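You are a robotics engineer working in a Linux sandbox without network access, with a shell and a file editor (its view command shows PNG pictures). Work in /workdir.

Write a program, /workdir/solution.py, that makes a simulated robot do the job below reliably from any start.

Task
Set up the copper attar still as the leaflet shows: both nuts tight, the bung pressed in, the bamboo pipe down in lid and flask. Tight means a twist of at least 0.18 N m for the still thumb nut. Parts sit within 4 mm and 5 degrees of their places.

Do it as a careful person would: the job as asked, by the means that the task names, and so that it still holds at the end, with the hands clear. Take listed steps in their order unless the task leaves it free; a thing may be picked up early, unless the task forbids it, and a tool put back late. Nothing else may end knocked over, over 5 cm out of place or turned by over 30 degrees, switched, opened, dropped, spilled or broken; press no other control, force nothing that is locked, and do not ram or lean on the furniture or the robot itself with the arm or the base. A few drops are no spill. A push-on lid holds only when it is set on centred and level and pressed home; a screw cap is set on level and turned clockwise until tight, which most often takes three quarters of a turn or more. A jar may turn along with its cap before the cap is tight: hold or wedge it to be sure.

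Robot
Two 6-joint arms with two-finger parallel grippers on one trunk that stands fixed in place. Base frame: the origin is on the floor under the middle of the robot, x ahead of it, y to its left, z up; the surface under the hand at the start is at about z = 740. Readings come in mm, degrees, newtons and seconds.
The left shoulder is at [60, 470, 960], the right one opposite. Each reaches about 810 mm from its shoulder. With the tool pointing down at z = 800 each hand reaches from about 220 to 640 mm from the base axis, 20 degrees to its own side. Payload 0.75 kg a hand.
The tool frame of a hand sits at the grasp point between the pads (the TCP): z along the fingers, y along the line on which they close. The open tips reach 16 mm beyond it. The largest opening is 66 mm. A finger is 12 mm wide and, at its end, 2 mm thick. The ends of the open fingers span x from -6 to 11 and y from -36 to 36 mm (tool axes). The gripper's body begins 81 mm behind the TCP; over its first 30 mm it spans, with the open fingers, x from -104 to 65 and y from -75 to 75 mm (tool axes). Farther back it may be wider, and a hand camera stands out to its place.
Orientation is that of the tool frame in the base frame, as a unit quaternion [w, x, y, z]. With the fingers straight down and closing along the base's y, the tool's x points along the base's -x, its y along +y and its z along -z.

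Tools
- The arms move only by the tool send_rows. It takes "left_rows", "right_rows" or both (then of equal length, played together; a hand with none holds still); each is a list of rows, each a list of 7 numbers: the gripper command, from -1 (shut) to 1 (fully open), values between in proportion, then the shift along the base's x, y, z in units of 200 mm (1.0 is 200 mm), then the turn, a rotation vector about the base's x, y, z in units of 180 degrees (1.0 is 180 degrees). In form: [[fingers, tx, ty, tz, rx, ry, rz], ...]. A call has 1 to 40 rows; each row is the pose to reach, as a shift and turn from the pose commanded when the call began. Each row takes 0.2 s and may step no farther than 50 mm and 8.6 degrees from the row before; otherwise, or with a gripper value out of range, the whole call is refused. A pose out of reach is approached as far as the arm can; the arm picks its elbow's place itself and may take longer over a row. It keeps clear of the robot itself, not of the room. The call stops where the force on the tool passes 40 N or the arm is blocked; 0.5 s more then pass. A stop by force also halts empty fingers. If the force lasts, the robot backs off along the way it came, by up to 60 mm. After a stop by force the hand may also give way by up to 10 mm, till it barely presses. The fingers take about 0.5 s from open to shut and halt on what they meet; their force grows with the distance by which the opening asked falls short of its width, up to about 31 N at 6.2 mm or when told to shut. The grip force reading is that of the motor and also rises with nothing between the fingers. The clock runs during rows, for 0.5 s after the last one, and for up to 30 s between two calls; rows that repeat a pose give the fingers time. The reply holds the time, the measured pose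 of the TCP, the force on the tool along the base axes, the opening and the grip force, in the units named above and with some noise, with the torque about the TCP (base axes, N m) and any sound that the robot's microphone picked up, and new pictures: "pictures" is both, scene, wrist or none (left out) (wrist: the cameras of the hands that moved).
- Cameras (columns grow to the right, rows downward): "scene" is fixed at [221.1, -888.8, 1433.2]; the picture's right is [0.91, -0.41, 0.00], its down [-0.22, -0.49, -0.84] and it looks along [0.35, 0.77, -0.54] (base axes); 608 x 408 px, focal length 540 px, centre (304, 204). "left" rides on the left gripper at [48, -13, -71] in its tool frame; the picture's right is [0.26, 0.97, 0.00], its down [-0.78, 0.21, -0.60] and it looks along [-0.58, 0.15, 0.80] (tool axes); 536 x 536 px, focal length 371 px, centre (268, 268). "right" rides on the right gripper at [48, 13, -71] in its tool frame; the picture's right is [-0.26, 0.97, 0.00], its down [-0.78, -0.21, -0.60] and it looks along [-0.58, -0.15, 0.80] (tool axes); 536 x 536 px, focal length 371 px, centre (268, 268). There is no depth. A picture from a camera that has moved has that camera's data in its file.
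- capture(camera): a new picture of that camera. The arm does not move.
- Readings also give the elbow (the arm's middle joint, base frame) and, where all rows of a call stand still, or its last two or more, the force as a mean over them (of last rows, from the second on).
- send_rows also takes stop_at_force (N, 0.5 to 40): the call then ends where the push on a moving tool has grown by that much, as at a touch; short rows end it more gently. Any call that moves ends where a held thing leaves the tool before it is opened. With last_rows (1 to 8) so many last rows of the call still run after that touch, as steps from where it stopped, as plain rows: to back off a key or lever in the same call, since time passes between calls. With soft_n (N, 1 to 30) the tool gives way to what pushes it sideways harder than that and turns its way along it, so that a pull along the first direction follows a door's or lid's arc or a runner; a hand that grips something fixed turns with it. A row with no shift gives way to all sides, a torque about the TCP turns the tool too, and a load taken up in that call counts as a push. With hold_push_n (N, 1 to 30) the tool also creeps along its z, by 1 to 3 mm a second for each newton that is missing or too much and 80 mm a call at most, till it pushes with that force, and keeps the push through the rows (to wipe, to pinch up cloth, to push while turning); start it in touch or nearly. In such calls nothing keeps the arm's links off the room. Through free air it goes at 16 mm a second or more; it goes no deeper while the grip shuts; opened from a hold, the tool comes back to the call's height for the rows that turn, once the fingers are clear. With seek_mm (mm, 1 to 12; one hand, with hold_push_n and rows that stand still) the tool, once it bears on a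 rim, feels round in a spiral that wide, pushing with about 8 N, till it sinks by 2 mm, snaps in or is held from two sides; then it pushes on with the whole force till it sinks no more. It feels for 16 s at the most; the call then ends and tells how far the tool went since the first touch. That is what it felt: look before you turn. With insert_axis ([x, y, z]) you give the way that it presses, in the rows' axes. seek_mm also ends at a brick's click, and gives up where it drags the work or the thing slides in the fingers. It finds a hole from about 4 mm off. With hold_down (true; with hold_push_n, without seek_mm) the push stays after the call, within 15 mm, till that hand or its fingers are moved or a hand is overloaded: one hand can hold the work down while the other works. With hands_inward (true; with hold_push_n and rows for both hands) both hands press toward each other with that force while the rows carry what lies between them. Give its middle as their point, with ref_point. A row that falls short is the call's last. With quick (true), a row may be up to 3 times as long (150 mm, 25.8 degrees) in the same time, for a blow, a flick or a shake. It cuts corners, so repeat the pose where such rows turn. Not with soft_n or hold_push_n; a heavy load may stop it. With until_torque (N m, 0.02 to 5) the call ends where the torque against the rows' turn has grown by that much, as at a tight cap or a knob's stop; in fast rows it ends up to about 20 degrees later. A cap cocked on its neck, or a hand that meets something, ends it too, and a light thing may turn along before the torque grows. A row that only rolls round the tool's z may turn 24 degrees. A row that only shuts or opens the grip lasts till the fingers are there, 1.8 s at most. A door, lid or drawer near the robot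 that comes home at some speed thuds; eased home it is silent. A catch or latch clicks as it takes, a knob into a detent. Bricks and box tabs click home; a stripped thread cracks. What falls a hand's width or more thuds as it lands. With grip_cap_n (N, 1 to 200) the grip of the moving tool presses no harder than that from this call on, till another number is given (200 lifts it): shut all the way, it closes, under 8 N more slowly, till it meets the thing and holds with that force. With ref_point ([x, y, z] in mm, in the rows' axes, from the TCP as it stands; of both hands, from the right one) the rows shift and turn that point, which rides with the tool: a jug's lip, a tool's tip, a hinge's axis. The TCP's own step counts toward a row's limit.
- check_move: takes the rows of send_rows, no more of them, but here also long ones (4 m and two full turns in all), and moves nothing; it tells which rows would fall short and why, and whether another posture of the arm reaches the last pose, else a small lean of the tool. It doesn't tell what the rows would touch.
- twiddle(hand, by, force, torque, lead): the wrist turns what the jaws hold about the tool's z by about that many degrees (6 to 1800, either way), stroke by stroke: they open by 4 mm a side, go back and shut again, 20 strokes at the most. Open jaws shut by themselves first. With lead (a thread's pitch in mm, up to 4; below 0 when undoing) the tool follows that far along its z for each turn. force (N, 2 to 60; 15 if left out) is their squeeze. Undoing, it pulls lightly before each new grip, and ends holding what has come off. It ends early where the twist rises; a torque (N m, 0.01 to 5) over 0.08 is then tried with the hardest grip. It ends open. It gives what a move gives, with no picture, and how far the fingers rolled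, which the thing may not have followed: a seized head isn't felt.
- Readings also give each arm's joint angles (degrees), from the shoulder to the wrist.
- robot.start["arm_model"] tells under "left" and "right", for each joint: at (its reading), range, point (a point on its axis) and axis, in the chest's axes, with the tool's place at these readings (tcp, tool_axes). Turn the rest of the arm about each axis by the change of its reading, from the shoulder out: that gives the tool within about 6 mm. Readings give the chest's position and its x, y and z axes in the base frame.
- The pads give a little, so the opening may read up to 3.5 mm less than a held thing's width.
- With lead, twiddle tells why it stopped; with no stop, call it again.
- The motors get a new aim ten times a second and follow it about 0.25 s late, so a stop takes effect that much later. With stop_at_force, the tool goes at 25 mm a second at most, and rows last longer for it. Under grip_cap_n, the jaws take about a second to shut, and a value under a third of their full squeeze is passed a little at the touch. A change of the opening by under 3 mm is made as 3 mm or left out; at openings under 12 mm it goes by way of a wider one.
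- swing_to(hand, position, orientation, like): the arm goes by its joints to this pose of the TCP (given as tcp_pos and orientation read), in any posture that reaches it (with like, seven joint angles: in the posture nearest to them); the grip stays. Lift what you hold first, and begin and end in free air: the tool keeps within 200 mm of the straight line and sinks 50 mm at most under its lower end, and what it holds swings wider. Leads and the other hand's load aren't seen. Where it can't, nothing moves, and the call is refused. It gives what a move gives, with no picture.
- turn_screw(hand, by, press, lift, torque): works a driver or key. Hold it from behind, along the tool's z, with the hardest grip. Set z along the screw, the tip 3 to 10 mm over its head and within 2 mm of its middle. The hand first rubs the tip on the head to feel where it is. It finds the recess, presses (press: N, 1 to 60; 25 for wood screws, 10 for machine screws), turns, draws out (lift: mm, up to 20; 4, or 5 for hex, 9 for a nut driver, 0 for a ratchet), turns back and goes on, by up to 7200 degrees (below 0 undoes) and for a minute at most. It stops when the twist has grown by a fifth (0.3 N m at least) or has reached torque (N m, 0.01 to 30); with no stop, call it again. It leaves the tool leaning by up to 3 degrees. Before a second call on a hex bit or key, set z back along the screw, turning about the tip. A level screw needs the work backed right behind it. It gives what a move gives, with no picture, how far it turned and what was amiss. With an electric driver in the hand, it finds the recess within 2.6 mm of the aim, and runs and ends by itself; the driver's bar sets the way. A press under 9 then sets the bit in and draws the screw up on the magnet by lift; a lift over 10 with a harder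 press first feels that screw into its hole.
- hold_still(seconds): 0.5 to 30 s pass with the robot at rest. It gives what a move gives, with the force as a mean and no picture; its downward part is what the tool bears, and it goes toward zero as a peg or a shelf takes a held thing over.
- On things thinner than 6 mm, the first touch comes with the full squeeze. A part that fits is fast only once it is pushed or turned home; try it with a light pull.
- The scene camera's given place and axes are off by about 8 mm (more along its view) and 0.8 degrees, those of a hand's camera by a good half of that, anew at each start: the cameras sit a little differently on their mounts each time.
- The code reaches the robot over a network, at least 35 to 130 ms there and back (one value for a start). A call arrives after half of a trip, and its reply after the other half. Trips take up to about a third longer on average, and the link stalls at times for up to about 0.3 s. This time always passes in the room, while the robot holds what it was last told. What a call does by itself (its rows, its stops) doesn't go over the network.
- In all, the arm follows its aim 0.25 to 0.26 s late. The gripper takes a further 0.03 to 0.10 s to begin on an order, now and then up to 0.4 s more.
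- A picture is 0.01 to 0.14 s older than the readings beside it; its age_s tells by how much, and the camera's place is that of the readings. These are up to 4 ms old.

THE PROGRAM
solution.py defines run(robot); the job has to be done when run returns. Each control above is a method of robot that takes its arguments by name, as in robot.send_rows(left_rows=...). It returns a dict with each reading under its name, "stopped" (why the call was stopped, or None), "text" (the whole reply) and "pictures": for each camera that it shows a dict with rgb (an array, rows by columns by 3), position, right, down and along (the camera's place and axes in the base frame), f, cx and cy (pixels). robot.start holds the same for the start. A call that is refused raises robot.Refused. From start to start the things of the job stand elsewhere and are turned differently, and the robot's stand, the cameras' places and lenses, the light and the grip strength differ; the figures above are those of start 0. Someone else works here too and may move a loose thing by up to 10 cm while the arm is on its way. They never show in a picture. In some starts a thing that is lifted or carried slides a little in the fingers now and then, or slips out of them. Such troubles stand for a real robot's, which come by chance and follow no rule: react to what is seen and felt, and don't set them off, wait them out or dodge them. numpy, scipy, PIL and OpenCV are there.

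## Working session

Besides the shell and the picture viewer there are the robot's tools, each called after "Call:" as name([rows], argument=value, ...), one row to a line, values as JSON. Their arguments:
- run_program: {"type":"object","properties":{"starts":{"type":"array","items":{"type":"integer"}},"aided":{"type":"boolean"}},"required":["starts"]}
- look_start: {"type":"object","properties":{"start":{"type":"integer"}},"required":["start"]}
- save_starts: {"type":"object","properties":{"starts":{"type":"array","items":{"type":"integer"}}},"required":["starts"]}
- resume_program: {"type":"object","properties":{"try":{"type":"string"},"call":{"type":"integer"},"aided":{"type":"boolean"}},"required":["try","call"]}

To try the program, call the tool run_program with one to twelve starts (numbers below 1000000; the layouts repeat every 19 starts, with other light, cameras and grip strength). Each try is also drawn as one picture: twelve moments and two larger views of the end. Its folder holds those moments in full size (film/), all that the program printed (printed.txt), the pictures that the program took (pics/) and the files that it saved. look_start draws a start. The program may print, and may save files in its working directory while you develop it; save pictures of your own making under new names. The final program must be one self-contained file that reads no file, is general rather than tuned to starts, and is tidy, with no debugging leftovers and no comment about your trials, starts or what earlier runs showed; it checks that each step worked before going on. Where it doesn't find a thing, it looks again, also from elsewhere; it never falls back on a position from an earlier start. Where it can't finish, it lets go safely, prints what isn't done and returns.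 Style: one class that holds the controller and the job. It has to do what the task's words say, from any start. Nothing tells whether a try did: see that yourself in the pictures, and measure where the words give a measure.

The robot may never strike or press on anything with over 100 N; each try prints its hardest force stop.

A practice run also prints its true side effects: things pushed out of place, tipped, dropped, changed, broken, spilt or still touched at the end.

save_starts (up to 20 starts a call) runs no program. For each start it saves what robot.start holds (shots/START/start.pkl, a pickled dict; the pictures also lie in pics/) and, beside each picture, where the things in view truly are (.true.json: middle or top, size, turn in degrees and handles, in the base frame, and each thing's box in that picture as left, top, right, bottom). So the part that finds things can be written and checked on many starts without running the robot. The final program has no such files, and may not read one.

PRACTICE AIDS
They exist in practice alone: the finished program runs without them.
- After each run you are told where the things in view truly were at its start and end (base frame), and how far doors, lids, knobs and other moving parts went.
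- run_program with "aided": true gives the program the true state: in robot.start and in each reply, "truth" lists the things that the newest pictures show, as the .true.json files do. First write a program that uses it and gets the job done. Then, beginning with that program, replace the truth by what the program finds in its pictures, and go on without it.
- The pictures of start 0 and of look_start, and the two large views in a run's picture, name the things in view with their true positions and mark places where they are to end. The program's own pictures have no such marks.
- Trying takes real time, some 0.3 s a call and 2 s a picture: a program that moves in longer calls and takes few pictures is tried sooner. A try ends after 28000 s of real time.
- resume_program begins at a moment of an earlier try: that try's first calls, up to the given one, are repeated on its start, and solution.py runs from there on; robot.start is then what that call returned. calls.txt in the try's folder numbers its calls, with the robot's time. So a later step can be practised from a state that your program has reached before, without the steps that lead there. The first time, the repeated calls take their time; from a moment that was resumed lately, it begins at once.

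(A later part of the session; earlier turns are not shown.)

```bash
cd /workdir; wc -l src/*.py; cat dev/build.sh; cat src/a_math.py src/b_parts.py
```

```text
  152 src/a_math.py
  202 src/b_parts.py
  187 src/c_pictures.py
   89 src/d_room.py
  104 src/e_job_data.py
  201 src/f_class_move.py
  361 src/g_class_see.py
  178 src/h_class_work.py
    3 src/z_run.py
 1477 total
#!/bin/bash
# concatenates the sources; with an argument, solution.py becomes a dev wrapper round that experiment
cd /workdir; cat src/*.py > dev/still.py
if [ -n "$1" ]; then (cat dev/still.py; echo; echo "import sys; sys.path.insert(0,'/workdir/dev'); from logw import Logged"; cat dev/hooks.py dev/$1) > solution.py; else cp dev/still.py solution.py; fi
python3 -m py_compile solution.py; wc -l solution.py
"""Sets up the copper attar still with two arms and their hand cameras.

Lengths are in mm and angles in degrees; a pose is a 4x4 matrix in the base frame.
The arms first calibrate themselves on the parts that they see. Each part is then
found by its outline, gripped, measured in the fingers, set in its place and checked.
"""
import itertools
from types import SimpleNamespace as Record

import cv2
import numpy as np
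from scipy.optimize import least_squares
from scipy.spatial.transform import Rotation

# ---------------------------------------------------------------- poses

X, Y, Z = 0, 1, 2
SAME = np.eye(4)
UP = np.array([0.0, 0.0, 1.0])
TABLE = 740.0


def shift(x=0.0, y=0.0, z=0.0):
    pose = np.eye(4)
    pose[:3, 3] = x, y, z
    return pose


def turn(axis, degrees):
    """A turn about a coordinate axis; an array of angles gives an array of poses."""
    angle = np.radians(degrees)
    pose = np.tile(SAME, np.shape(angle) + (1, 1))
    i, j = (axis + 1) % 3, (axis + 2) % 3
    pose[..., i, i] = pose[..., j, j] = np.cos(angle)
    pose[..., j, i] = np.sin(angle)
    pose[..., i, j] = -np.sin(angle)
    return pose


def motion(six):
    """The pose for a shift and a rotation vector."""
    pose = shift(*six[:3])
    pose[:3, :3] = cv2.Rodrigues(np.radians(six[3:]))[0]
    return pose


def about(point, move):
    """The same move, with its turn made round a point."""
    return shift(*point) @ move @ shift(*np.negative(point))


def rotation_vector(pose):
    return Rotation.from_matrix(pose[..., :3, :3]).as_rotvec(degrees=True)


def difference(goal, start):
    """The shift and rotation vector, in base axes, that lead from start to goal."""
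    return np.r_[goal[:3, 3] - start[:3, 3], rotation_vector(goal @ inverse(start))]


def inverse(pose):
    return np.linalg.inv(pose)


def apply(pose, points):
    return np.asarray(points, float) @ pose[:3, :3].T + pose[:3, 3]


def length(vectors):
    return np.linalg.norm(vectors, axis=-1)


def unit(vectors):
    return vectors / np.maximum(length(vectors), 1e-9)[..., None]


def lean(pose):
    return np.degrees(np.arccos(np.clip(pose[..., 2, 2], -1, 1)))


def heading(pose):
    return np.degrees(np.arctan2(pose[1, 0] - pose[0, 1], pose[0, 0] + pose[1, 1]))


# ---------------------------------------------------------------- the arms

DOWN = turn(Y, 180)
JOINT_AXES = (Z, Y, Y, Z, Y, Z)
UPPER_ARM, ELBOW_OFFSET, FOREARM, HAND = 300.0, 60.0, 300.0, 199.7
LINKS = (SAME, shift(ELBOW_OFFSET, 0, UPPER_ARM), shift(z=FOREARM), SAME, shift(z=HAND), SAME)
JOINT_LOW = np.array([-170, -100, 27, -165, 14, -170])
JOINT_HIGH = np.array([170, 68, 172, 165, 123, 170])
# How far the readings may be off: the joints' zeros, the arm's foot, the fingers on the wrist.
ARM_ERROR_SPREAD = np.array([1, 1, 1, 3, 3, 3, 4, 4, 1.5, 0.6, 0.6, 0.1, 0.4, 0.3, 0.5, 0.1, 0.2, 0.1])


def shoulder(side):
    return np.array([60.0, 470.0 * side, 960.0])


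def joint_frames(side, joints):
    """The frames of the six joints, then that of the tool."""
    frames = [shift(*shoulder(side))]
    for axis, angle, link in zip(JOINT_AXES, joints, LINKS):
        frames.append(frames[-1] @ turn(axis, angle) @ link)
    return frames


def tool_pose(side, joints):
    return joint_frames(side, joints)[-1]


def frame_screws(frame):
    """The motions, as seen at the base's origin, for a mm along and a degree round a frame's axes."""
    axes = frame[:3, :3].T
    return np.vstack([np.c_[axes, 0 * axes], np.radians(np.c_[np.cross(frame[:3, 3], axes), axes])])


def joint_screws(side, joints):
    frames = zip(joint_frames(side, joints), JOINT_AXES)
    return np.array([frame_screws(frame)[3 + axis] for frame, axis in frames])


def joint_angles(side, pose):
    """Elbow-up joint angles for tool poses; the elbow comes out straight beyond reach."""
    wrist = pose[..., :3, 3] - HAND * pose[..., :3, 2] - shoulder(side)
    upper = np.hypot(UPPER_ARM, ELBOW_OFFSET)
    kink = np.arctan2(ELBOW_OFFSET, UPPER_ARM)
    cosine = (length(wrist) ** 2 - upper ** 2 - FOREARM ** 2) / (2 * upper * FOREARM)
    bend = np.arccos(np.clip(cosine, -1, 1))
    pitch = np.arctan2(length(wrist[..., :2]), wrist[..., 2]) - kink
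    pitch = pitch - np.arctan2(FOREARM * np.sin(bend), upper + FOREARM * np.cos(bend))
    arm = np.degrees([np.arctan2(wrist[..., 1], wrist[..., 0]), pitch, bend + kink])
    rest = turn(Y, -arm[1] - arm[2]) @ turn(Z, -arm[0]) @ pose
    twist = np.degrees(np.arctan2(rest[..., 1, 2], rest[..., 0, 2]))
    roll = np.degrees(np.arctan2(rest[..., 2, 1], -rest[..., 2, 0]))
    return np.stack([*arm, twist, lean(rest), roll], axis=-1)


def servo_lag(joints):
    """How far each joint sags under the arm's weight, and how far friction holds it back."""
    lever = np.sin(np.radians([joints[1] + 11.3, joints[1] + joints[2], sum(joints[[1, 2, 4]])]))
    sag = np.array([0, lever @ (0.93, 1.08, 0.42) - 0.5, 0.63, 0, 0.3 * lever[2], 0])
    return sag, np.array([0.25, 0.44 + 0.46 * lever[0], 0.5, 0.15, 0.15, 0.4])


def reach_pose(side, swing, radius, height, tilt, yaw):
    """A tool pose in the arm's own terms: swung inward, tilted outward, turned about itself."""
    base = shift(*shoulder(side)[:2]) @ turn(Z, -side * swing) @ shift(radius, 0, height)
    return base @ turn(Y, -tilt) @ turn(Z, side * yaw) @ DOWN


# ---------------------------------------------------------------- the parts

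COPPER, WOOD, YELLOW, PINK, BLUE, PALE, GREY, ANY = (1 << bit for bit in range(8))
UNSEEN = 0
EDGE_STEP = 1.5
THIN = 4.0


def spaced(extent):
    """Fractions that put points along an edge of this extent."""
    count = max(1, int(extent / EDGE_STEP))
    return (np.arange(count)[:, None] + 0.5) / count


def edge_rows(points, tangent, face_a, face_b):
    return np.stack(np.broadcast_arrays(points, tangent, face_a, face_b), axis=1)


def turned(colour, profile, at=SAME):
    """A body of revolution; its (r, z) profile runs out along the bottom and up the outside."""
    starts = np.array(profile, float)
    ends = np.roll(starts, -1, axis=0)
    along, extent = unit(ends - starts), length(ends - starts)
    faces = np.c_[along[:, 1], -along[:, 0]]
    edges, flanks = [], []
    for i, (radius, height) in enumerate(starts):
        under_thin_plate = faces[i - 1, 1] < -0.9 and faces[i, 0] > 0.99 and extent[i] < THIN
        if radius > 0 and not under_thin_plate:
            angle = 2 * np.pi * spaced(2 * np.pi * radius)
            out = np.c_[np.cos(angle), np.sin(angle), 0 * angle]
            sides = (out * face[0] + UP * face[1] for face in faces[[i - 1, i]])
            edges.append(edge_rows(out * radius + UP * height, np.cross(UP, out), *sides))
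        if faces[i, 0] > 0.05:
            points = starts[i] + spaced(extent[i]) * (ends[i] - starts[i])
            flanks += [np.r_[point, faces[i]] for point in points]
    walls = [(a, b) for a, b in zip(starts, ends) if a[0] + b[0] > 0]
    return Record(colour=colour, at=at, edges=np.vstack(edges), flanks=np.array(flanks), walls=walls)


def tube(colour, inner, outer, bottom, top, at=SAME):
    return turned(colour, [(inner, bottom), (outer, bottom), (outer, top), (inner, top)], at)


def block(colour, x, y, z, at=SAME):
    bounds, axes, edges = np.sort(np.array([x, y, z], float)), np.eye(3), []
    size = bounds[:, 1] - bounds[:, 0]
    for axis, i, j in itertools.product(range(3), (0, 1), (0, 1)):
        u, v = (axis + 1) % 3, (axis + 2) % 3
        points = bounds[:, 0] + size * (spaced(size[axis]) * axes[axis] + i * axes[u] + j * axes[v])
        if size[Z] >= THIN or points[0, Z] > bounds[Z, 1] - 0.01:
            edges.append(edge_rows(points, axes[axis], axes[u] * (2 * i - 1), axes[v] * (2 * j - 1)))
    return Record(colour=colour, at=at, edges=np.vstack(edges), walls=None, bounds=bounds)


def solid(period, *pieces):
    """A part made of pieces; it looks the same after a turn by period (0: any turn)."""
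    edges = np.vstack([p.edges @ p.at[:3, :3].T + np.outer([1, 0, 0, 0], p.at[:3, 3]) for p in pieces])
    colours = np.concatenate([np.full(len(p.edges), p.colour, np.uint8) for p in pieces])
    points = edges[:, 0]
    middle = (points.min(axis=0) + points.max(axis=0)) / 2
    return Record(period=period, pieces=pieces, edges=edges, colours=colours, points=points,
                  sharp=(edges[:, 2] * edges[:, 3]).sum(axis=1) < 0.65,
                  middle=middle, radius=length(points - middle).max())


def cane(start, end, cut_off=False):
    """A length of bamboo between two (x, z) points, with round ends unless its start is cut off."""
    run = np.subtract(end, start)
    cap = np.array([(0, -8), (4, -6.9), (6.9, -4), (8, 0)])
    profile = np.vstack([[(0, 0), (8, 0)] if cut_off else cap, cap[::-1] * (1, -1) + (0, length(run))])
    return turned(YELLOW, profile, shift(start[0], 0, start[1]) @ turn(Y, np.degrees(np.arctan2(*run))))


FIRE_X, TUB_X, STUD_Y, LEG_X = -85.0, 90.0, 73.0, 87.5
BOTH = (1, -1)
SHAPES = dict(
    stove=solid(
        360, block(ANY, (-170, 170), (-85, 85), (0, 14)),
        turned(COPPER, [(63.8, 14), (76, 14), (76, 93), (73.8, 95), (65.2, 95), (63.5, 93)], shift(FIRE_X)),
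        tube(ANY, 24, 27.5, 14, 19.3, shift(FIRE_X)), tube(COPPER, 53.8, 59.8, 14, 20.7, shift(TUB_X))),
    leaflet=solid(
        360, block(PALE, (-210, 210), (0, 299), (-2, 0), shift(0, -96, 1) @ turn(X, 62))),
    pot=solid(
        180, turned(COPPER, [(0, 0), (36, 0), (48.6, 8.8), (56.8, 21), (59.4, 38), (58.3, 54), (54.3, 69.6),
                             (48.4, 83), (48.4, 90), (62, 90), (62, 93.2), (48.7, 93.2), (48.9, 99.6),
                             (46, 99.6), (46, 82), (55, 54), (54, 21), (33, 3), (0, 3)]),
        *(tube(PALE | GREY, 0, 3, 93.2, 121, shift(y=s * STUD_Y)) for s in BOTH),
        *(block(YELLOW, (-11, 11), (61 * s, 84 * s), (90, 93.2)) for s in BOTH),
        *(block(YELLOW | WOOD | COPPER, (-10, 10), (58 * s, 82 * s), (29.1, 33)) for s in BOTH)),
    lid=solid(
        180, turned(COPPER, [(10.5, 0), (62, 0), (62, 3), (46.8, 3), (41, 12.9), (27, 24.6), (13, 29.2),
                             (13, 52), (10.5, 52)]),
        *(block(YELLOW, (-11, 11), (61 * s, 85.5 * s), (0, 3)) for s in BOTH),
        *(tube(YELLOW, 0, 4, 2.9, 3.05, shift(y=s * STUD_Y)) for s in BOTH)),
    tub=solid(0, turned(BLUE, [(0, 0), (51.4, 0), (60, 64), (56.7, 64), (48.7, 4), (30, 4), (30, 10.5),
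                               (27, 10.5), (27, 4), (0, 4)])),
    flask=solid(0, turned(COPPER, [(0, 0), (24.2, 0), (24.5, 9.3), (35.1, 21), (40.7, 36.3), (41, 49.7),
                                   (35.4, 66.8), (14.7, 87.6), (14.7, 120.8), (16.5, 122), (16.7, 125.2),
                                   (11.5, 125.2), (11.5, 20), (0, 20)])),
    basket=solid(
        0, tube(YELLOW | WOOD, 37.6, 40, 0, 42), tube(YELLOW | WOOD, 6.1, 9.5, 0, 60),
        tube(PINK, 9.5, 37.6, 33, 36)),
    ring=solid(0, turned(PALE, [(52.5, 0), (58.7, 0), (61, 2.3), (61, 5.7), (58.7, 8), (52.5, 8),
                                (50.2, 5.7), (50.2, 2.3)])),
    rack=solid(
        360, block(WOOD, (-110, 110), (-25, 25), (0, 10)),
        block(WOOD, (-18, 18), (-18, 18), (10, 84), shift(-LEG_X)),
        block(WOOD, (-18, 18), (-18, 18), (10, 27.5), shift(LEG_X))),
    pipe=solid(
        360, cane((-LEG_X, 56), (-LEG_X, 98), True), cane((-LEG_X, 98), (-77.5, 106.1)),
        cane((-77.5, 106.1), (80, 77)), cane((80, 77), (LEG_X, 68)), cane((LEG_X, 0), (LEG_X, 68), True)),
    sieve=solid(
        0, tube(UNSEEN, 0, 30, 0, 18), tube(PALE, 0, 42.2, 18, 20.3),
        turned(PALE | GREY, [(0, 20.3), (4.8, 20.3), (4.8, 85), (2.3, 91), (0, 91)])),
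    holder=solid(
        180, block(WOOD, (-50, 50), (-22, 22), (0, 12)),
        *(tube(ANY, 0, 2, 12, 20, shift(28 * s)) for s in BOTH)),
    burner=solid(
        0, turned(YELLOW, [(0, 0), (21.5, 0), (22, 16.6), (8.8, 20.8), (8.8, 29.5), (0, 29.5)]),
        tube(ANY, 0, 3.1, 29.5, 34)),
    bung=solid(0, turned(WOOD, [(8.8, 0), (10.8, 0), (11.4, 12), (17, 12), (17, 24), (10.6, 24), (8.8, 21.3)])),
    nut=solid(0, turned(YELLOW, [(2.9, 0), (6.2, 0), (6.2, 6.6), (12.4, 6.6), (12.4, 16), (2.9, 16)])))


def shape_of(name):
    return SHAPES[name.split()[0]]


def tipped_attitudes(shape):
    """The ways in which a part can lie on the table when it doesn't stand upright."""
    hull = cv2.convexHull(shape.points[:, 1:].astype(np.float32))
    corners = cv2.approxPolyDP(hull, shape.radius / 20, True)[:, 0]
    attitudes = []
    for side in np.roll(corners, -1, axis=0) - corners:
        angle = np.degrees(np.arctan2(side[1], side[0])) % 360
        if length(side) > 0.6 * shape.radius and 20 < angle < (340 if shape.period == 360 else 190):
            tipped = turn(X, -angle)
            attitudes.append(shift(z=-apply(tipped, shape.points)[:, Z].min()) @ tipped)
    return attitudes


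def wall_distances(walls, origin, ray):
    """For each wall of a turned piece, how far the rays go till they cross it (nan: never)."""
    rr, ro, oo = ((a[:, :2] * b[:, :2]).sum(axis=1) for a, b in ((ray, ray), (ray, origin), (origin, origin)))
    for (r0, z0), (r1, z1) in walls:
        if z0 == z1:
            way = (z0 - origin[:, Z]) / ray[:, Z]
            square = oo + 2 * way * ro + way * way * rr
            yield np.where((square - r0 * r0) * (square - r1 * r1) < 0, way, np.nan)
            continue
        slope = (r1 - r0) / (z1 - z0)
        radius, growth = r0 + slope * (origin[:, Z] - z0), slope * ray[:, Z]
        a, b, c = rr - growth ** 2, ro - radius * growth, oo - radius ** 2
        root = np.sqrt(b * b - a * c)
        for way in ((-b - root) / a, (-b + root) / a):
            height = origin[:, Z] + way * ray[:, Z]
            yield np.where((height - z0) * (height - z1) < 0, way, np.nan)


def first_hit(thing, origins, rays, skin=0.4):
    """How far unit rays go till they meet a thing."""
    ways = np.full(len(origins), np.inf)
    to_middle = apply(thing.pose, thing.shape.middle) - origins
    ahead = np.maximum((to_middle * rays).sum(axis=1), 0)
    near = np.flatnonzero(length(to_middle) ** 2 - ahead ** 2 < thing.shape.radius ** 2)
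    for piece in thing.shape.pieces if len(near) else ():
        frame = thing.pose @ piece.at
        origin, ray = (origins[near] - frame[:3, 3]) @ frame[:3, :3], rays[near] @ frame[:3, :3]
        with np.errstate(all="ignore"):
            if piece.walls:
                hits = np.array(list(wall_distances(piece.walls, origin, ray)))
            else:
                slabs = (piece.bounds.T[:, None] - origin) / ray
                hits = np.array([slabs.min(axis=0).max(axis=1), slabs.max(axis=0).min(axis=1)])
                hits[:, ~(hits[0] < hits[1])] = np.nan
            ways[near] = np.minimum(ways[near], np.where(hits > skin, hits, np.inf).min(axis=0))
    return ways


def outline(shape, eye):
    """The edges that show from an eye: points, tangents, outward directions, colours, silhouette flags."""
    points, tangents, face_a, face_b = shape.edges.transpose(1, 0, 2)
    front_a, front_b = ((face * (eye - points)).sum(axis=1) > 0 for face in (face_a, face_b))
    rim = front_a != front_b
    keep = (rim | (shape.sharp & front_a)) & (shape.colours != UNSEEN)
    found = [(points[keep], tangents[keep], (face_a + face_b)[keep], shape.colours[keep], rim[keep])]
    for piece, side in itertools.product(shape.pieces, BOTH):
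        if not piece.walls or piece.colour == UNSEEN:
            continue
        local = apply(inverse(piece.at), eye)
        r, z, out_r, out_z = piece.flanks.T
        cosine = (r + out_z * (z - local[Z]) / out_r) / max(length(local[:2]), 1e-6)
        keep = abs(cosine) < 0.97
        angle = np.arctan2(local[Y], local[X]) + side * np.arccos(np.clip(cosine, -1, 1))
        radial = np.c_[np.cos(angle), np.sin(angle)]
        at, along, out = (np.c_[radial * a[:, None], b][keep] @ piece.at[:3, :3].T
                          for a, b in ((r, z), (-out_z, out_r), (out_r, out_z)))
        found.append((at + piece.at[:3, 3], along, out,
                      np.full(len(at), piece.colour, np.uint8), np.ones(len(at), bool)))
    return [np.concatenate(column) for column in zip(*found)]
```

```bash
cd /workdir; cat src/c_pictures.py src/d_room.py src/e_job_data.py
```

```text
# ---------------------------------------------------------------- pictures

# Cross-sections of a finger: z, then its extent in x and, from the pad outward, in y.
FINGER = ((16, -2, 8, 0, 2), (-20, -14.7, 15.4, 3.5, 17.7), (-34, -19.6, 23, 4.9, 27), (-50, -24, 23, 6.5, 32))
FINGER_EDGES = (((7.93, 1.96, 16), (0.206, 0.435, -1), np.arange(2, 30, 1.0)),
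                ((-1.92, 0, 16), (-0.352, 0.098, -1), np.arange(2, 48, 1.5)),
                ((-1.92, 0, 16), (1, 0, 0), np.arange(1.5, 9, 1.0)))
# The map of the table on which things are searched for.
VOTE_CELL, VOTE_PAD = 4.0, 70
VOTE_CORNER, VOTE_CELLS = np.array([140.0, -720.0]), (200, 360)


def camera_pose(picture):
    pose = shift(*picture["position"])
    axes = np.c_[picture["right"], picture["down"], picture["along"]]
    pose[:3, :3] = Rotation.from_matrix(axes).as_matrix()
    return pose


def project(lens, points):
    return points[..., :2] / np.maximum(points[..., 2:], 1) * lens[0] + lens[1:]


def edge_normals(lens, points, tangents):
    along = unit(project(lens, points + 0.1 * tangents) - project(lens, points))
    return np.c_[-along[:, 1], along[:, 0]]


def sample(image, pixels, mode=cv2.INTER_NEAREST):
    return cv2.remap(image, pixels.astype(np.float32), None, mode)


def table_grey(samples):
    """The table's colour, from samples of which most show it."""
    plain = np.ptp(samples, axis=1) < 0.3 * samples.max(axis=1)
    return np.median(samples[plain], axis=0)


def colour_flags(rgb, grey):
    """The colour names that fit each pixel, with the table's grey as the reference."""
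    balanced = cv2.GaussianBlur((rgb / grey).astype(np.float32), (0, 0), 0.8)
    hue, saturation, value = cv2.split(cv2.cvtColor(balanced, cv2.COLOR_RGB2HSV))
    flags = np.full(hue.shape, ANY, np.uint8)
    for flag, low, high, least in ((COPPER, 4, 28, 0.35), (WOOD, 24, 38, 0.28), (YELLOW, 35, 62, 0.28),
                                   (PINK, 315, 360, 0.25), (BLUE, 190, 240, 0.35)):
        flags[(hue > low) & (hue < high) & (saturation > least) & (value > 0.22)] |= flag
    flags[(saturation < 0.22) & (value > 1.25)] |= PALE
    flags[(saturation < 0.22) & (value <= 1.25)] |= GREY
    flags[(rgb[..., 0] > 247) & (rgb[..., 1] > 235)] |= YELLOW  # brass glints white
    return flags


def with_reflections(colours):
    """Brass and steel take on the colour of the copper and clay that they mirror."""
    return np.where(colours & (YELLOW | PALE), colours | WOOD | COPPER, colours)


def edge_distances(view, colours):
    """For eight directions, how far each pixel is from an edge that faces that way beside these colours."""
    dx, dy = (cv2.Sobel(view.image, cv2.CV_32F, *order) for order in ((1, 0), (0, 1)))
    edges = cv2.Canny(dx.astype(np.int16), dy.astype(np.int16), 14, 28, L2gradient=True) > 0
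    edges &= cv2.dilate(view.flags & with_reflections(colours), np.ones((5, 5), np.uint8)) > 0
    doubled = np.arctan2(2 * (dx * dy).sum(axis=2), (dx * dx - dy * dy).sum(axis=2))
    return np.array([cv2.distanceTransform(np.uint8(~edges | (np.cos(doubled - k * np.pi / 4) < 0.75)), cv2.DIST_L2, 3)
                     for k in range(8)])


def find_edges(image, pixels, normals, reach, least, flags=None, colours=None):
    """Along each normal, the offset of the likeliest edge, and whether there is one."""
    steps = np.arange(-reach - 3, reach + 3.01, 0.5)
    lines = pixels[:, None] + normals[:, None] * steps[:, None]
    aside = 1.5 * np.c_[normals[:, 1], -normals[:, 0]][:, None]
    profile = sum(sample(image, lines + k * aside, cv2.INTER_LINEAR) for k in (-1, 0, 1)) / 3
    slope = length(profile[:, 6:-4] - profile[:, 4:-6])
    before, here, after, steps = slope[:, :-2], slope[:, 1:-1], slope[:, 2:], steps[6:-6]
    peak = (here >= before) & (here > after) & (here > least)
    if flags is not None:
        tinted = (sample(flags, lines) & with_reflections(colours)[:, None]) > 0
        peak &= tinted[:, 2:-10] | tinted[:, 10:-2]
    score = peak * np.minimum(here, 40) ** 0.7 * np.exp(-0.5 * (steps / (0.55 * reach)) ** 2)
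    best = np.arange(len(score)), score.argmax(axis=1)
    between = (before - after)[best] / np.minimum((before - 2 * here + after)[best], -1e-6)
    return np.where(peak[best], steps[best[1]] + between / 4, 0), peak[best]


def contrast(inside, outside, colours):
    """+1 where a colour ends at an outline, -1 where it begins, 0 where that can't be seen."""
    known = (inside > 0) & (outside > 0)
    return (((inside & colours) > 0).astype(np.int8) - ((outside & colours) > 0)) * known


def best_shift(flags, seen, reach):
    """The shift in the picture that lays a silhouette on its colours, and how well it lies."""
    use = np.flatnonzero(seen.rim & (seen.colours != ANY))
    if len(use) < 8:
        return np.zeros(2), 0.0
    use = use[::1 + len(use) // 70]
    steps = np.linspace(-reach, reach, 1 + 2 * min(int(reach), 18))
    shifts = np.stack(np.meshgrid(steps, steps), axis=-1).reshape(-1, 2)
    pixels, score = seen.pixels[use, None] + shifts, 0
    for width in (2, 3 + reach / 15):
        across = width * seen.normals[use, None]
        sides = sample(flags, pixels - across), sample(flags, pixels + across)
        score = score + contrast(*sides, seen.colours[use, None]).mean(axis=0) / 2
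    return shifts[score.argmax()], score.max()


def colour_layer(views, cameras, colour, height):
    """A padded map of a level plane: in what share of the pictures each spot shows a colour."""
    corner = VOTE_CORNER - VOTE_CELL * VOTE_PAD
    plane = np.array([[0, VOTE_CELL, corner[X]], [VOTE_CELL, 0, corner[Y]], [0, 0, height], [0, 0, 1]])
    rows, columns = np.add(VOTE_CELLS, 2 * VOTE_PAD)
    votes, voters = np.zeros((2, rows, columns), np.uint8)
    for view, camera in zip(views, cameras):
        focal, across, down = view.lens
        warp = np.array([[focal, 0, across], [0, focal, down], [0, 0, 1]]) @ camera[:3] @ plane
        flags = cv2.warpPerspective(view.flags, warp, (columns, rows), flags=cv2.WARP_INVERSE_MAP)
        flags *= warp[2, 0] * np.arange(columns) > -warp[2, 1] * np.arange(rows)[:, None] - warp[2, 2]
        votes += (flags & colour) > 0
        voters += flags > 0
    return votes / (voters + np.float32(0.7))


def plan_marks(shape, pose):
    """Along a thing's silhouette from above: colour, height, and the map cells just in and outside."""
    points, _, outward, colours, rim = outline(shape, apply(inverse(pose), UP * 5000))
    points, outward = apply(pose, points), unit((outward @ pose[:3, :3].T)[:, :2])
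    use = np.flatnonzero(rim & (colours != ANY))
    use = use[::1 + len(use) // 150]
    beside = np.c_[points[use, :2] + 3 * outward[use], np.full(len(use), -50)]
    upward = np.broadcast_to(unit(UP + 1e-4), beside.shape)
    coloured = Record(**{**vars(shape), "pieces": [piece for piece in shape.pieces if piece.colour != ANY]})
    use = use[np.isinf(first_hit(Record(shape=coloured, pose=pose), beside, upward))]
    inside, outside = (np.round((points[use, :2] + way * outward[use]) / VOTE_CELL).astype(int) + VOTE_PAD
                       for way in (-3, 6))
    return list(zip(colours[use], np.round(points[use, Z] / 8) * 8, inside, outside))


def robust_step(slopes, offsets, weights, state, tolerance):
    """A least-squares step that ignores stray offsets and keeps the state near zero."""
    step = np.zeros(len(state))
    for width in (4 * tolerance, 2 * tolerance, tolerance, tolerance):
        weighted = slopes.T * (weights / (1 + ((offsets - slopes @ step) / width) ** 2))
        step = np.linalg.solve(weighted @ slopes + np.eye(len(state)), weighted @ offsets - state)
    return step


def finger_mask(mount, view):
    mask = np.zeros(view.rgb.shape[:2], np.uint8)
    for side, sections in itertools.product(BOTH, zip(FINGER, FINGER[1:])):
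        corners = [(x, side * (y + view.gap / 2), z) for z, x0, x1, y0, y1 in sections
                   for x in (x0, x1) for y in (y0, y1)]
        pixels = project(view.lens, apply(inverse(mount), corners))
        cv2.fillConvexPoly(mask, cv2.convexHull(pixels.round().astype(np.int32)), 1)
    return cv2.dilate(mask, np.ones((11, 11), np.uint8)) > 0


def fit_mount(views, nominal):
    """Where a camera sits on its hand, from the fingers' edges; also the share of edges that fit."""
    lens, error = views[0].lens, np.zeros(6)

    def from_tool(six):
        return inverse(nominal @ motion(six))

    def misfit(six, points, targets, normals):
        across = ((project(lens, apply(from_tool(six), points)) - targets) * normals).sum(axis=1)
        return np.r_[across, six[:3] / 4, six[3:] / 0.4]

    for reach in (70, 40, 20, 10, 5, 3):
        matches, tried = [], 0
        for view in views:
            image = np.maximum(view.rgb, 60 if reach > 3 else 0).astype(np.float32)
            image = np.pad(cv2.GaussianBlur(image, (0, 0), 0.7), ((80, 80), (80, 80), (0, 0)), "edge")
            for side, (start, along, steps) in itertools.product(BOTH, FINGER_EDGES):
                points = (start + np.outer(steps, along) + (0, view.gap / 2, 0)) * (1, side, 1)
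                local = apply(from_tool(error), points)
                pixels, normals = project(lens, local), edge_normals(lens, local, local[1] - local[0])
                offsets, found = find_edges(image, pixels + 80, normals, reach, 25)
                inside = (pixels > 2).all(axis=1) & (pixels < len(view.rgb) - 3).all(axis=1)
                matches.append([a[found & inside] for a in (points, pixels + normals * offsets[:, None], normals)])
                tried += inside.sum()
        matches = [np.vstack(column) for column in zip(*matches)]
        result = least_squares(misfit, error, loss="soft_l1", f_scale=max(0.5, reach / 8), args=matches)
        error = result.x
    return nominal @ motion(error), (abs(result.fun[:-6]) < 0.7).sum() / tried


# ---------------------------------------------------------------- free room

CELL = 2.0
MAP_CORNER, MAP_CELLS = np.array([-100.0, -900.0]), np.array([560, 900])
MARGINS = (0, 2, 4, 6, 10, 16)
STAND_EDGE = np.array([178, 0, 836])


def box_points(x, y, z, step):
    """Points all over a box's surface."""
    ticks = [np.linspace(low, high, 2 + int((high - low) / step)) for low, high in (x, y, z)]
    grid = np.stack(np.meshgrid(*ticks, indexing="ij"), axis=-1)
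    surface = np.ones(grid.shape[:3], bool)
    surface[1:-1, 1:-1, 1:-1] = False
    return grid[surface]


def body_boxes(side):
    """The gripper's rail, motor, camera and wrist, in the tool frame."""
    return (((-35, 35), (-75, 75), (-111, -81)), ((-95, -35), (-42, 42), (-140, -89)),
            ((-106, -95), (-42, 42), (-140, -100)), ((35, 70), (-13 * side - 24, -13 * side + 24), (-111, -66)),
            ((-42, 42), (-42, 42), (-240, -111)))


def body_points(side):
    return np.vstack([box_points(*box, 12) for box in body_boxes(side)])


HAND_SHAPE = solid(360, *(block(UNSEEN, *box) for box in body_boxes(0)))
FOREARM_SHAPE = solid(0, tube(UNSEEN, 0, 55, -FOREARM, 30))
FINGER_SHAPE = solid(360, *(block(UNSEEN, (-4 - 0.35 * back, 9 + 0.22 * back), (0.1 * back, 5 + 0.45 * back),
                                  (16 - back, 8 - back)) for back in range(0, 80, 8)))


def finger_points(gap):
    points = []
    for z in (16, 13, 10, 6, 2, -3, -8, -14, -20, -27, -34, -42, -50, -60, -70):
        x0, x1, y0, y1 = (np.interp(-z, *np.array([(-s[0], s[k]) for s in FINGER]).T) for k in (1, 2, 3, 4))
        points += itertools.product(np.linspace(x0, x1, 4), (y0 + gap / 2, y1 + gap / 2), [z])
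    return np.vstack([points, np.multiply(points, (1, -1, 1))])


def map_cells(points):
    cells = np.clip(((points[..., :2] - MAP_CORNER) / CELL + 0.5).astype(int), 0, MAP_CELLS - 1)
    return cells[..., 0], cells[..., 1]


def height_maps(things):
    """The height of everything on the table, widened by each of the margins."""
    heights = np.full(MAP_CELLS, TABLE, np.float32)
    heights[:map_cells(STAND_EDGE)[X]] = STAND_EDGE[Z]
    for side in BOTH:
        cv2.circle(heights, [int(c) for c in map_cells(shoulder(side))[::-1]], int(85 / CELL), TABLE + 160, -1)
    for thing in things:
        points = apply(thing.pose, thing.shape.points)
        ticks = [CELL * np.arange(points[:, k].min() // CELL, points[:, k].max() / CELL) for k in (X, Y)]
        tops = np.stack(np.meshgrid(*ticks, TABLE + 500), axis=-1).reshape(-1, 3)
        tops[:, Z] -= first_hit(thing, tops, np.broadcast_to(unit(np.array([1e-4, 1e-4, -1])), tops.shape))
        points = np.vstack([points, tops])
        np.maximum.at(heights, map_cells(points), points[:, Z])
    kernels = (cv2.getStructuringElement(cv2.MORPH_ELLIPSE, (2 * int(m / CELL) + 1,) * 2) for m in MARGINS)
    return [cv2.dilate(heights, kernel) for kernel in kernels]


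def carried(poses, points):
    """Points of the tool frame at each of several tool poses."""
    return points @ poses[:, :3, :3].transpose(0, 2, 1) + poses[:, None, :3, 3]


def clearance(maps, clouds, upward=True):
    """For each cloud of points, the widest margin that it keeps (-2: it touches something)."""
    cells, kept = map_cells(clouds), np.full(len(clouds), -2)
    for margin, heights in zip(MARGINS, maps):
        kept[(clouds[..., Z] > heights[cells] + margin * upward).all(axis=1)] = margin
    return kept


def forearm_points(poses, joints):
    """Points along the underside of the forearm, for each pose."""
    frames = turn(Z, joints[:, 0]) @ turn(Y, joints[:, 1] + joints[:, 2])
    frames[:, :3, 3] = poses[:, :3, 3] - HAND * poses[:, :3, 2]
    return carried(frames, np.array([(35, y, -z) for y in (-30, -10, 10, 30) for z in range(40, 300, 20)]))


def joint_room(joints):
    """How far the joints stay from the nearest of their limits."""
    return np.minimum(joints - JOINT_LOW, JOINT_HIGH - joints).min(axis=-1)


# ---------------------------------------------------------------- the job

# Arm poses, as reach_pose takes them.
PARKED = (-10, 270, 1090, 0, 0)
FACING_WALL = ((0, 540, 1080, 52, 0), (12, 520, 1130, 58, 0), (-12, 520, 1130, 58, 0))
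SURVEY = ((0, 520, 1120, 20, -150), (30, 480, 960, 25, -150), (10, 460, 1120, 20, -130),
          (-15, 240, 1080, -15, -60), (10, 260, 1060, -15, 20), (60, 220, 1120, -10, 10),
          (50, 400, 960, 0, -20), (70, 420, 1080, -15, 70), (50, 560, 1040, 40, 120),
          (10, 600, 1100, 35, 150))
LANDMARKS = ("stove", "lid", "pot", "tub", "flask", "basket", "ring")
NUTS = ("nut 1", "nut 2")
STANDS_AT = {"pipe": (12,), "nut 1": (0, 10), "nut 2": (0, 10)}

# The share of an outline that has to agree with the pictures.
SEEN, SURE = 0.45, 0.7

# How freely a fit may shift and turn a thing, along and about x, y and z.
SLIDING = np.array([60, 60, 0, 0, 0, 30.0])
TUMBLING = np.array([20, 20, 10, 40, 40, 40.0])
IN_FINGERS = np.array([2, 0.7, 2, 3, 6, 5.0])
IN_SEAT = np.array([4, 4, 4, 4, 4, 4.0])
NUDGED = np.array([1, 1, 0.2, 0.1, 0.1, 0.5])


def grip(tips, width, x=0.0, y=0.0, roll=0.0, spare=7.0, cost=0.0, every=10):
    """A place to hold a part: the height of the fingertips on it, and its width between them."""
    return Record(at=shift(x, y, tips) @ turn(X, roll), width=width, opening=width + 2 * spare, cost=cost, every=every)


GRIPS = dict(
    burner=[grip(8, 43.5, spare=5), grip(21.5, 17, cost=2)],
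    pot=[grip(82, 15, y=54 * s) for s in BOTH],
    sieve=[grip(68, 9.6)],
    basket=[grip(45, 19)],
    ring=[grip(1.5, 10.8, y=55.6 * s, spare=5) for s in BOTH],
    lid=[grip(35, 26)],
    nut=[grip(7.5, 25.5, spare=5)],
    tub=[grip(44, 3.2, y=55.7 * s, roll=-7.5 * s) for s in BOTH],
    flask=[grip(98, 29.5, spare=9)],
    bung=[grip(13.5, 34, spare=6)],
    pipe=[grip(81, 16, x=8, every=180)])
GRIP_TILTS = np.arange(-70, 71, 5)
GRIP_YAWS = np.arange(0, 360, 10)


def seat(base, at, gate, play, top=None, keys=((0, 0, 0),), short=0.0):
    """Where a part belongs on another.

    Gate and top are heights over that place: at the gate the part's key points thread in, with
    so much play, and below the top it can't come in sideways. It is let go short of the place
    where the fingers can't follow it down.
    """
    return Record(base=base, at=at, gate=gate, play=play, top=top or gate, keys=np.array(keys, float), short=short)


# The leaflet's steps, in their order.
SEATS = {
    "burner": seat("stove", shift(FIRE_X, 0, 15), 4.5, 2, top=80),
    "pot": seat("stove", shift(FIRE_X, 0, 55), 12, 2.5, top=35, keys=[(0, 70 * s, 30) for s in BOTH]),
    "sieve": seat("pot", shift(z=4), 78, 3, top=110),
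    "basket": seat("sieve", shift(z=20.3), 70, 3, top=90),
    "ring": seat("pot", shift(z=93.2), 6.5, 1.4, top=20, short=4.2),
    "lid": seat("pot", shift(z=101.2), 20, 1, keys=[(0, STUD_Y * s, 0) for s in BOTH]),
    "nut 1": seat("pot", shift(0, STUD_Y, 104.2), 17, 1),
    "nut 2": seat("pot", shift(0, -STUD_Y, 104.2), 17, 1),
    "tub": seat("stove", shift(TUB_X, 0, 14), 7, 2),
    "flask": seat("tub", shift(z=4), 6.5, 2, top=60),
    "bung": seat("flask", shift(z=113.2), 12, 1),
    "pipe": seat("bung", shift(-LEG_X, 0, 6), 20, 1.6, keys=[(LEG_X, 0, 0), (-LEG_X, 0, 56)])}
# Parts that shift as one once they are in place.
STACKS = (("stove",), ("pot", "sieve", "basket", "ring", "lid", *NUTS), ("tub",), ("flask", "bung"))
HOVER = 20
FINGERTIPS = np.array([(3, 15 * s, 14) for s in BOTH])


def grasps_of(name):
    """Every way to hold a part, by grip, tilt and yaw: the tool's pose on the part, and a cost."""
    alone = shift(500, 0, TABLE + 300)
    maps = height_maps([Record(shape=shape_of(name), pose=alone)])
    poses, costs = [], []
    for hold, tilt in itertools.product(GRIPS[name.split()[0]], GRIP_TILTS):
        slant = np.radians(min(abs(tilt), 60))
        pad = shift(z=3 * np.cos(slant) + 5.5 * np.sin(slant))
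        poses.append(turn(Z, GRIP_YAWS) @ hold.at @ pad @ turn(Y, -tilt) @ DOWN @ shift(-3, 0, -13))
        costs.append(np.where(GRIP_YAWS % hold.every, np.inf, hold.cost)
                     + crowding(maps, alone @ poses[-1], body_points(0), hold.opening))
    layout = (-1, len(GRIP_TILTS), len(GRIP_YAWS))
    return np.reshape(poses, layout + (4, 4)), np.reshape(costs, layout)


def crowding(maps, poses, body, opening):
    """A cost for how near the hand comes to things at each pose."""
    for_body = {-2: np.inf, 0: 30, 2: 10, 4: 4, 6: 1.5, 10: 0.5, 16: 0}
    for_fingers = {-2: np.inf, 0: 8, 2: 3, 4: 1, 6: 0.4, 10: 0.1, 16: 0}
    margins = zip(clearance(maps, carried(poses, body)), clearance(maps, carried(poses, finger_points(opening)), False))
    return np.array([for_body[a] + for_fingers[b] for a, b in margins])


def best_by_symmetry(costs, period):
    """For each grasp, the least cost among those that the part's symmetry makes the same."""
    step = max(period // 10, 1)
    return np.min([np.roll(costs, k, axis=-1) for k in range(0, len(GRIP_YAWS), step)], axis=0)
```

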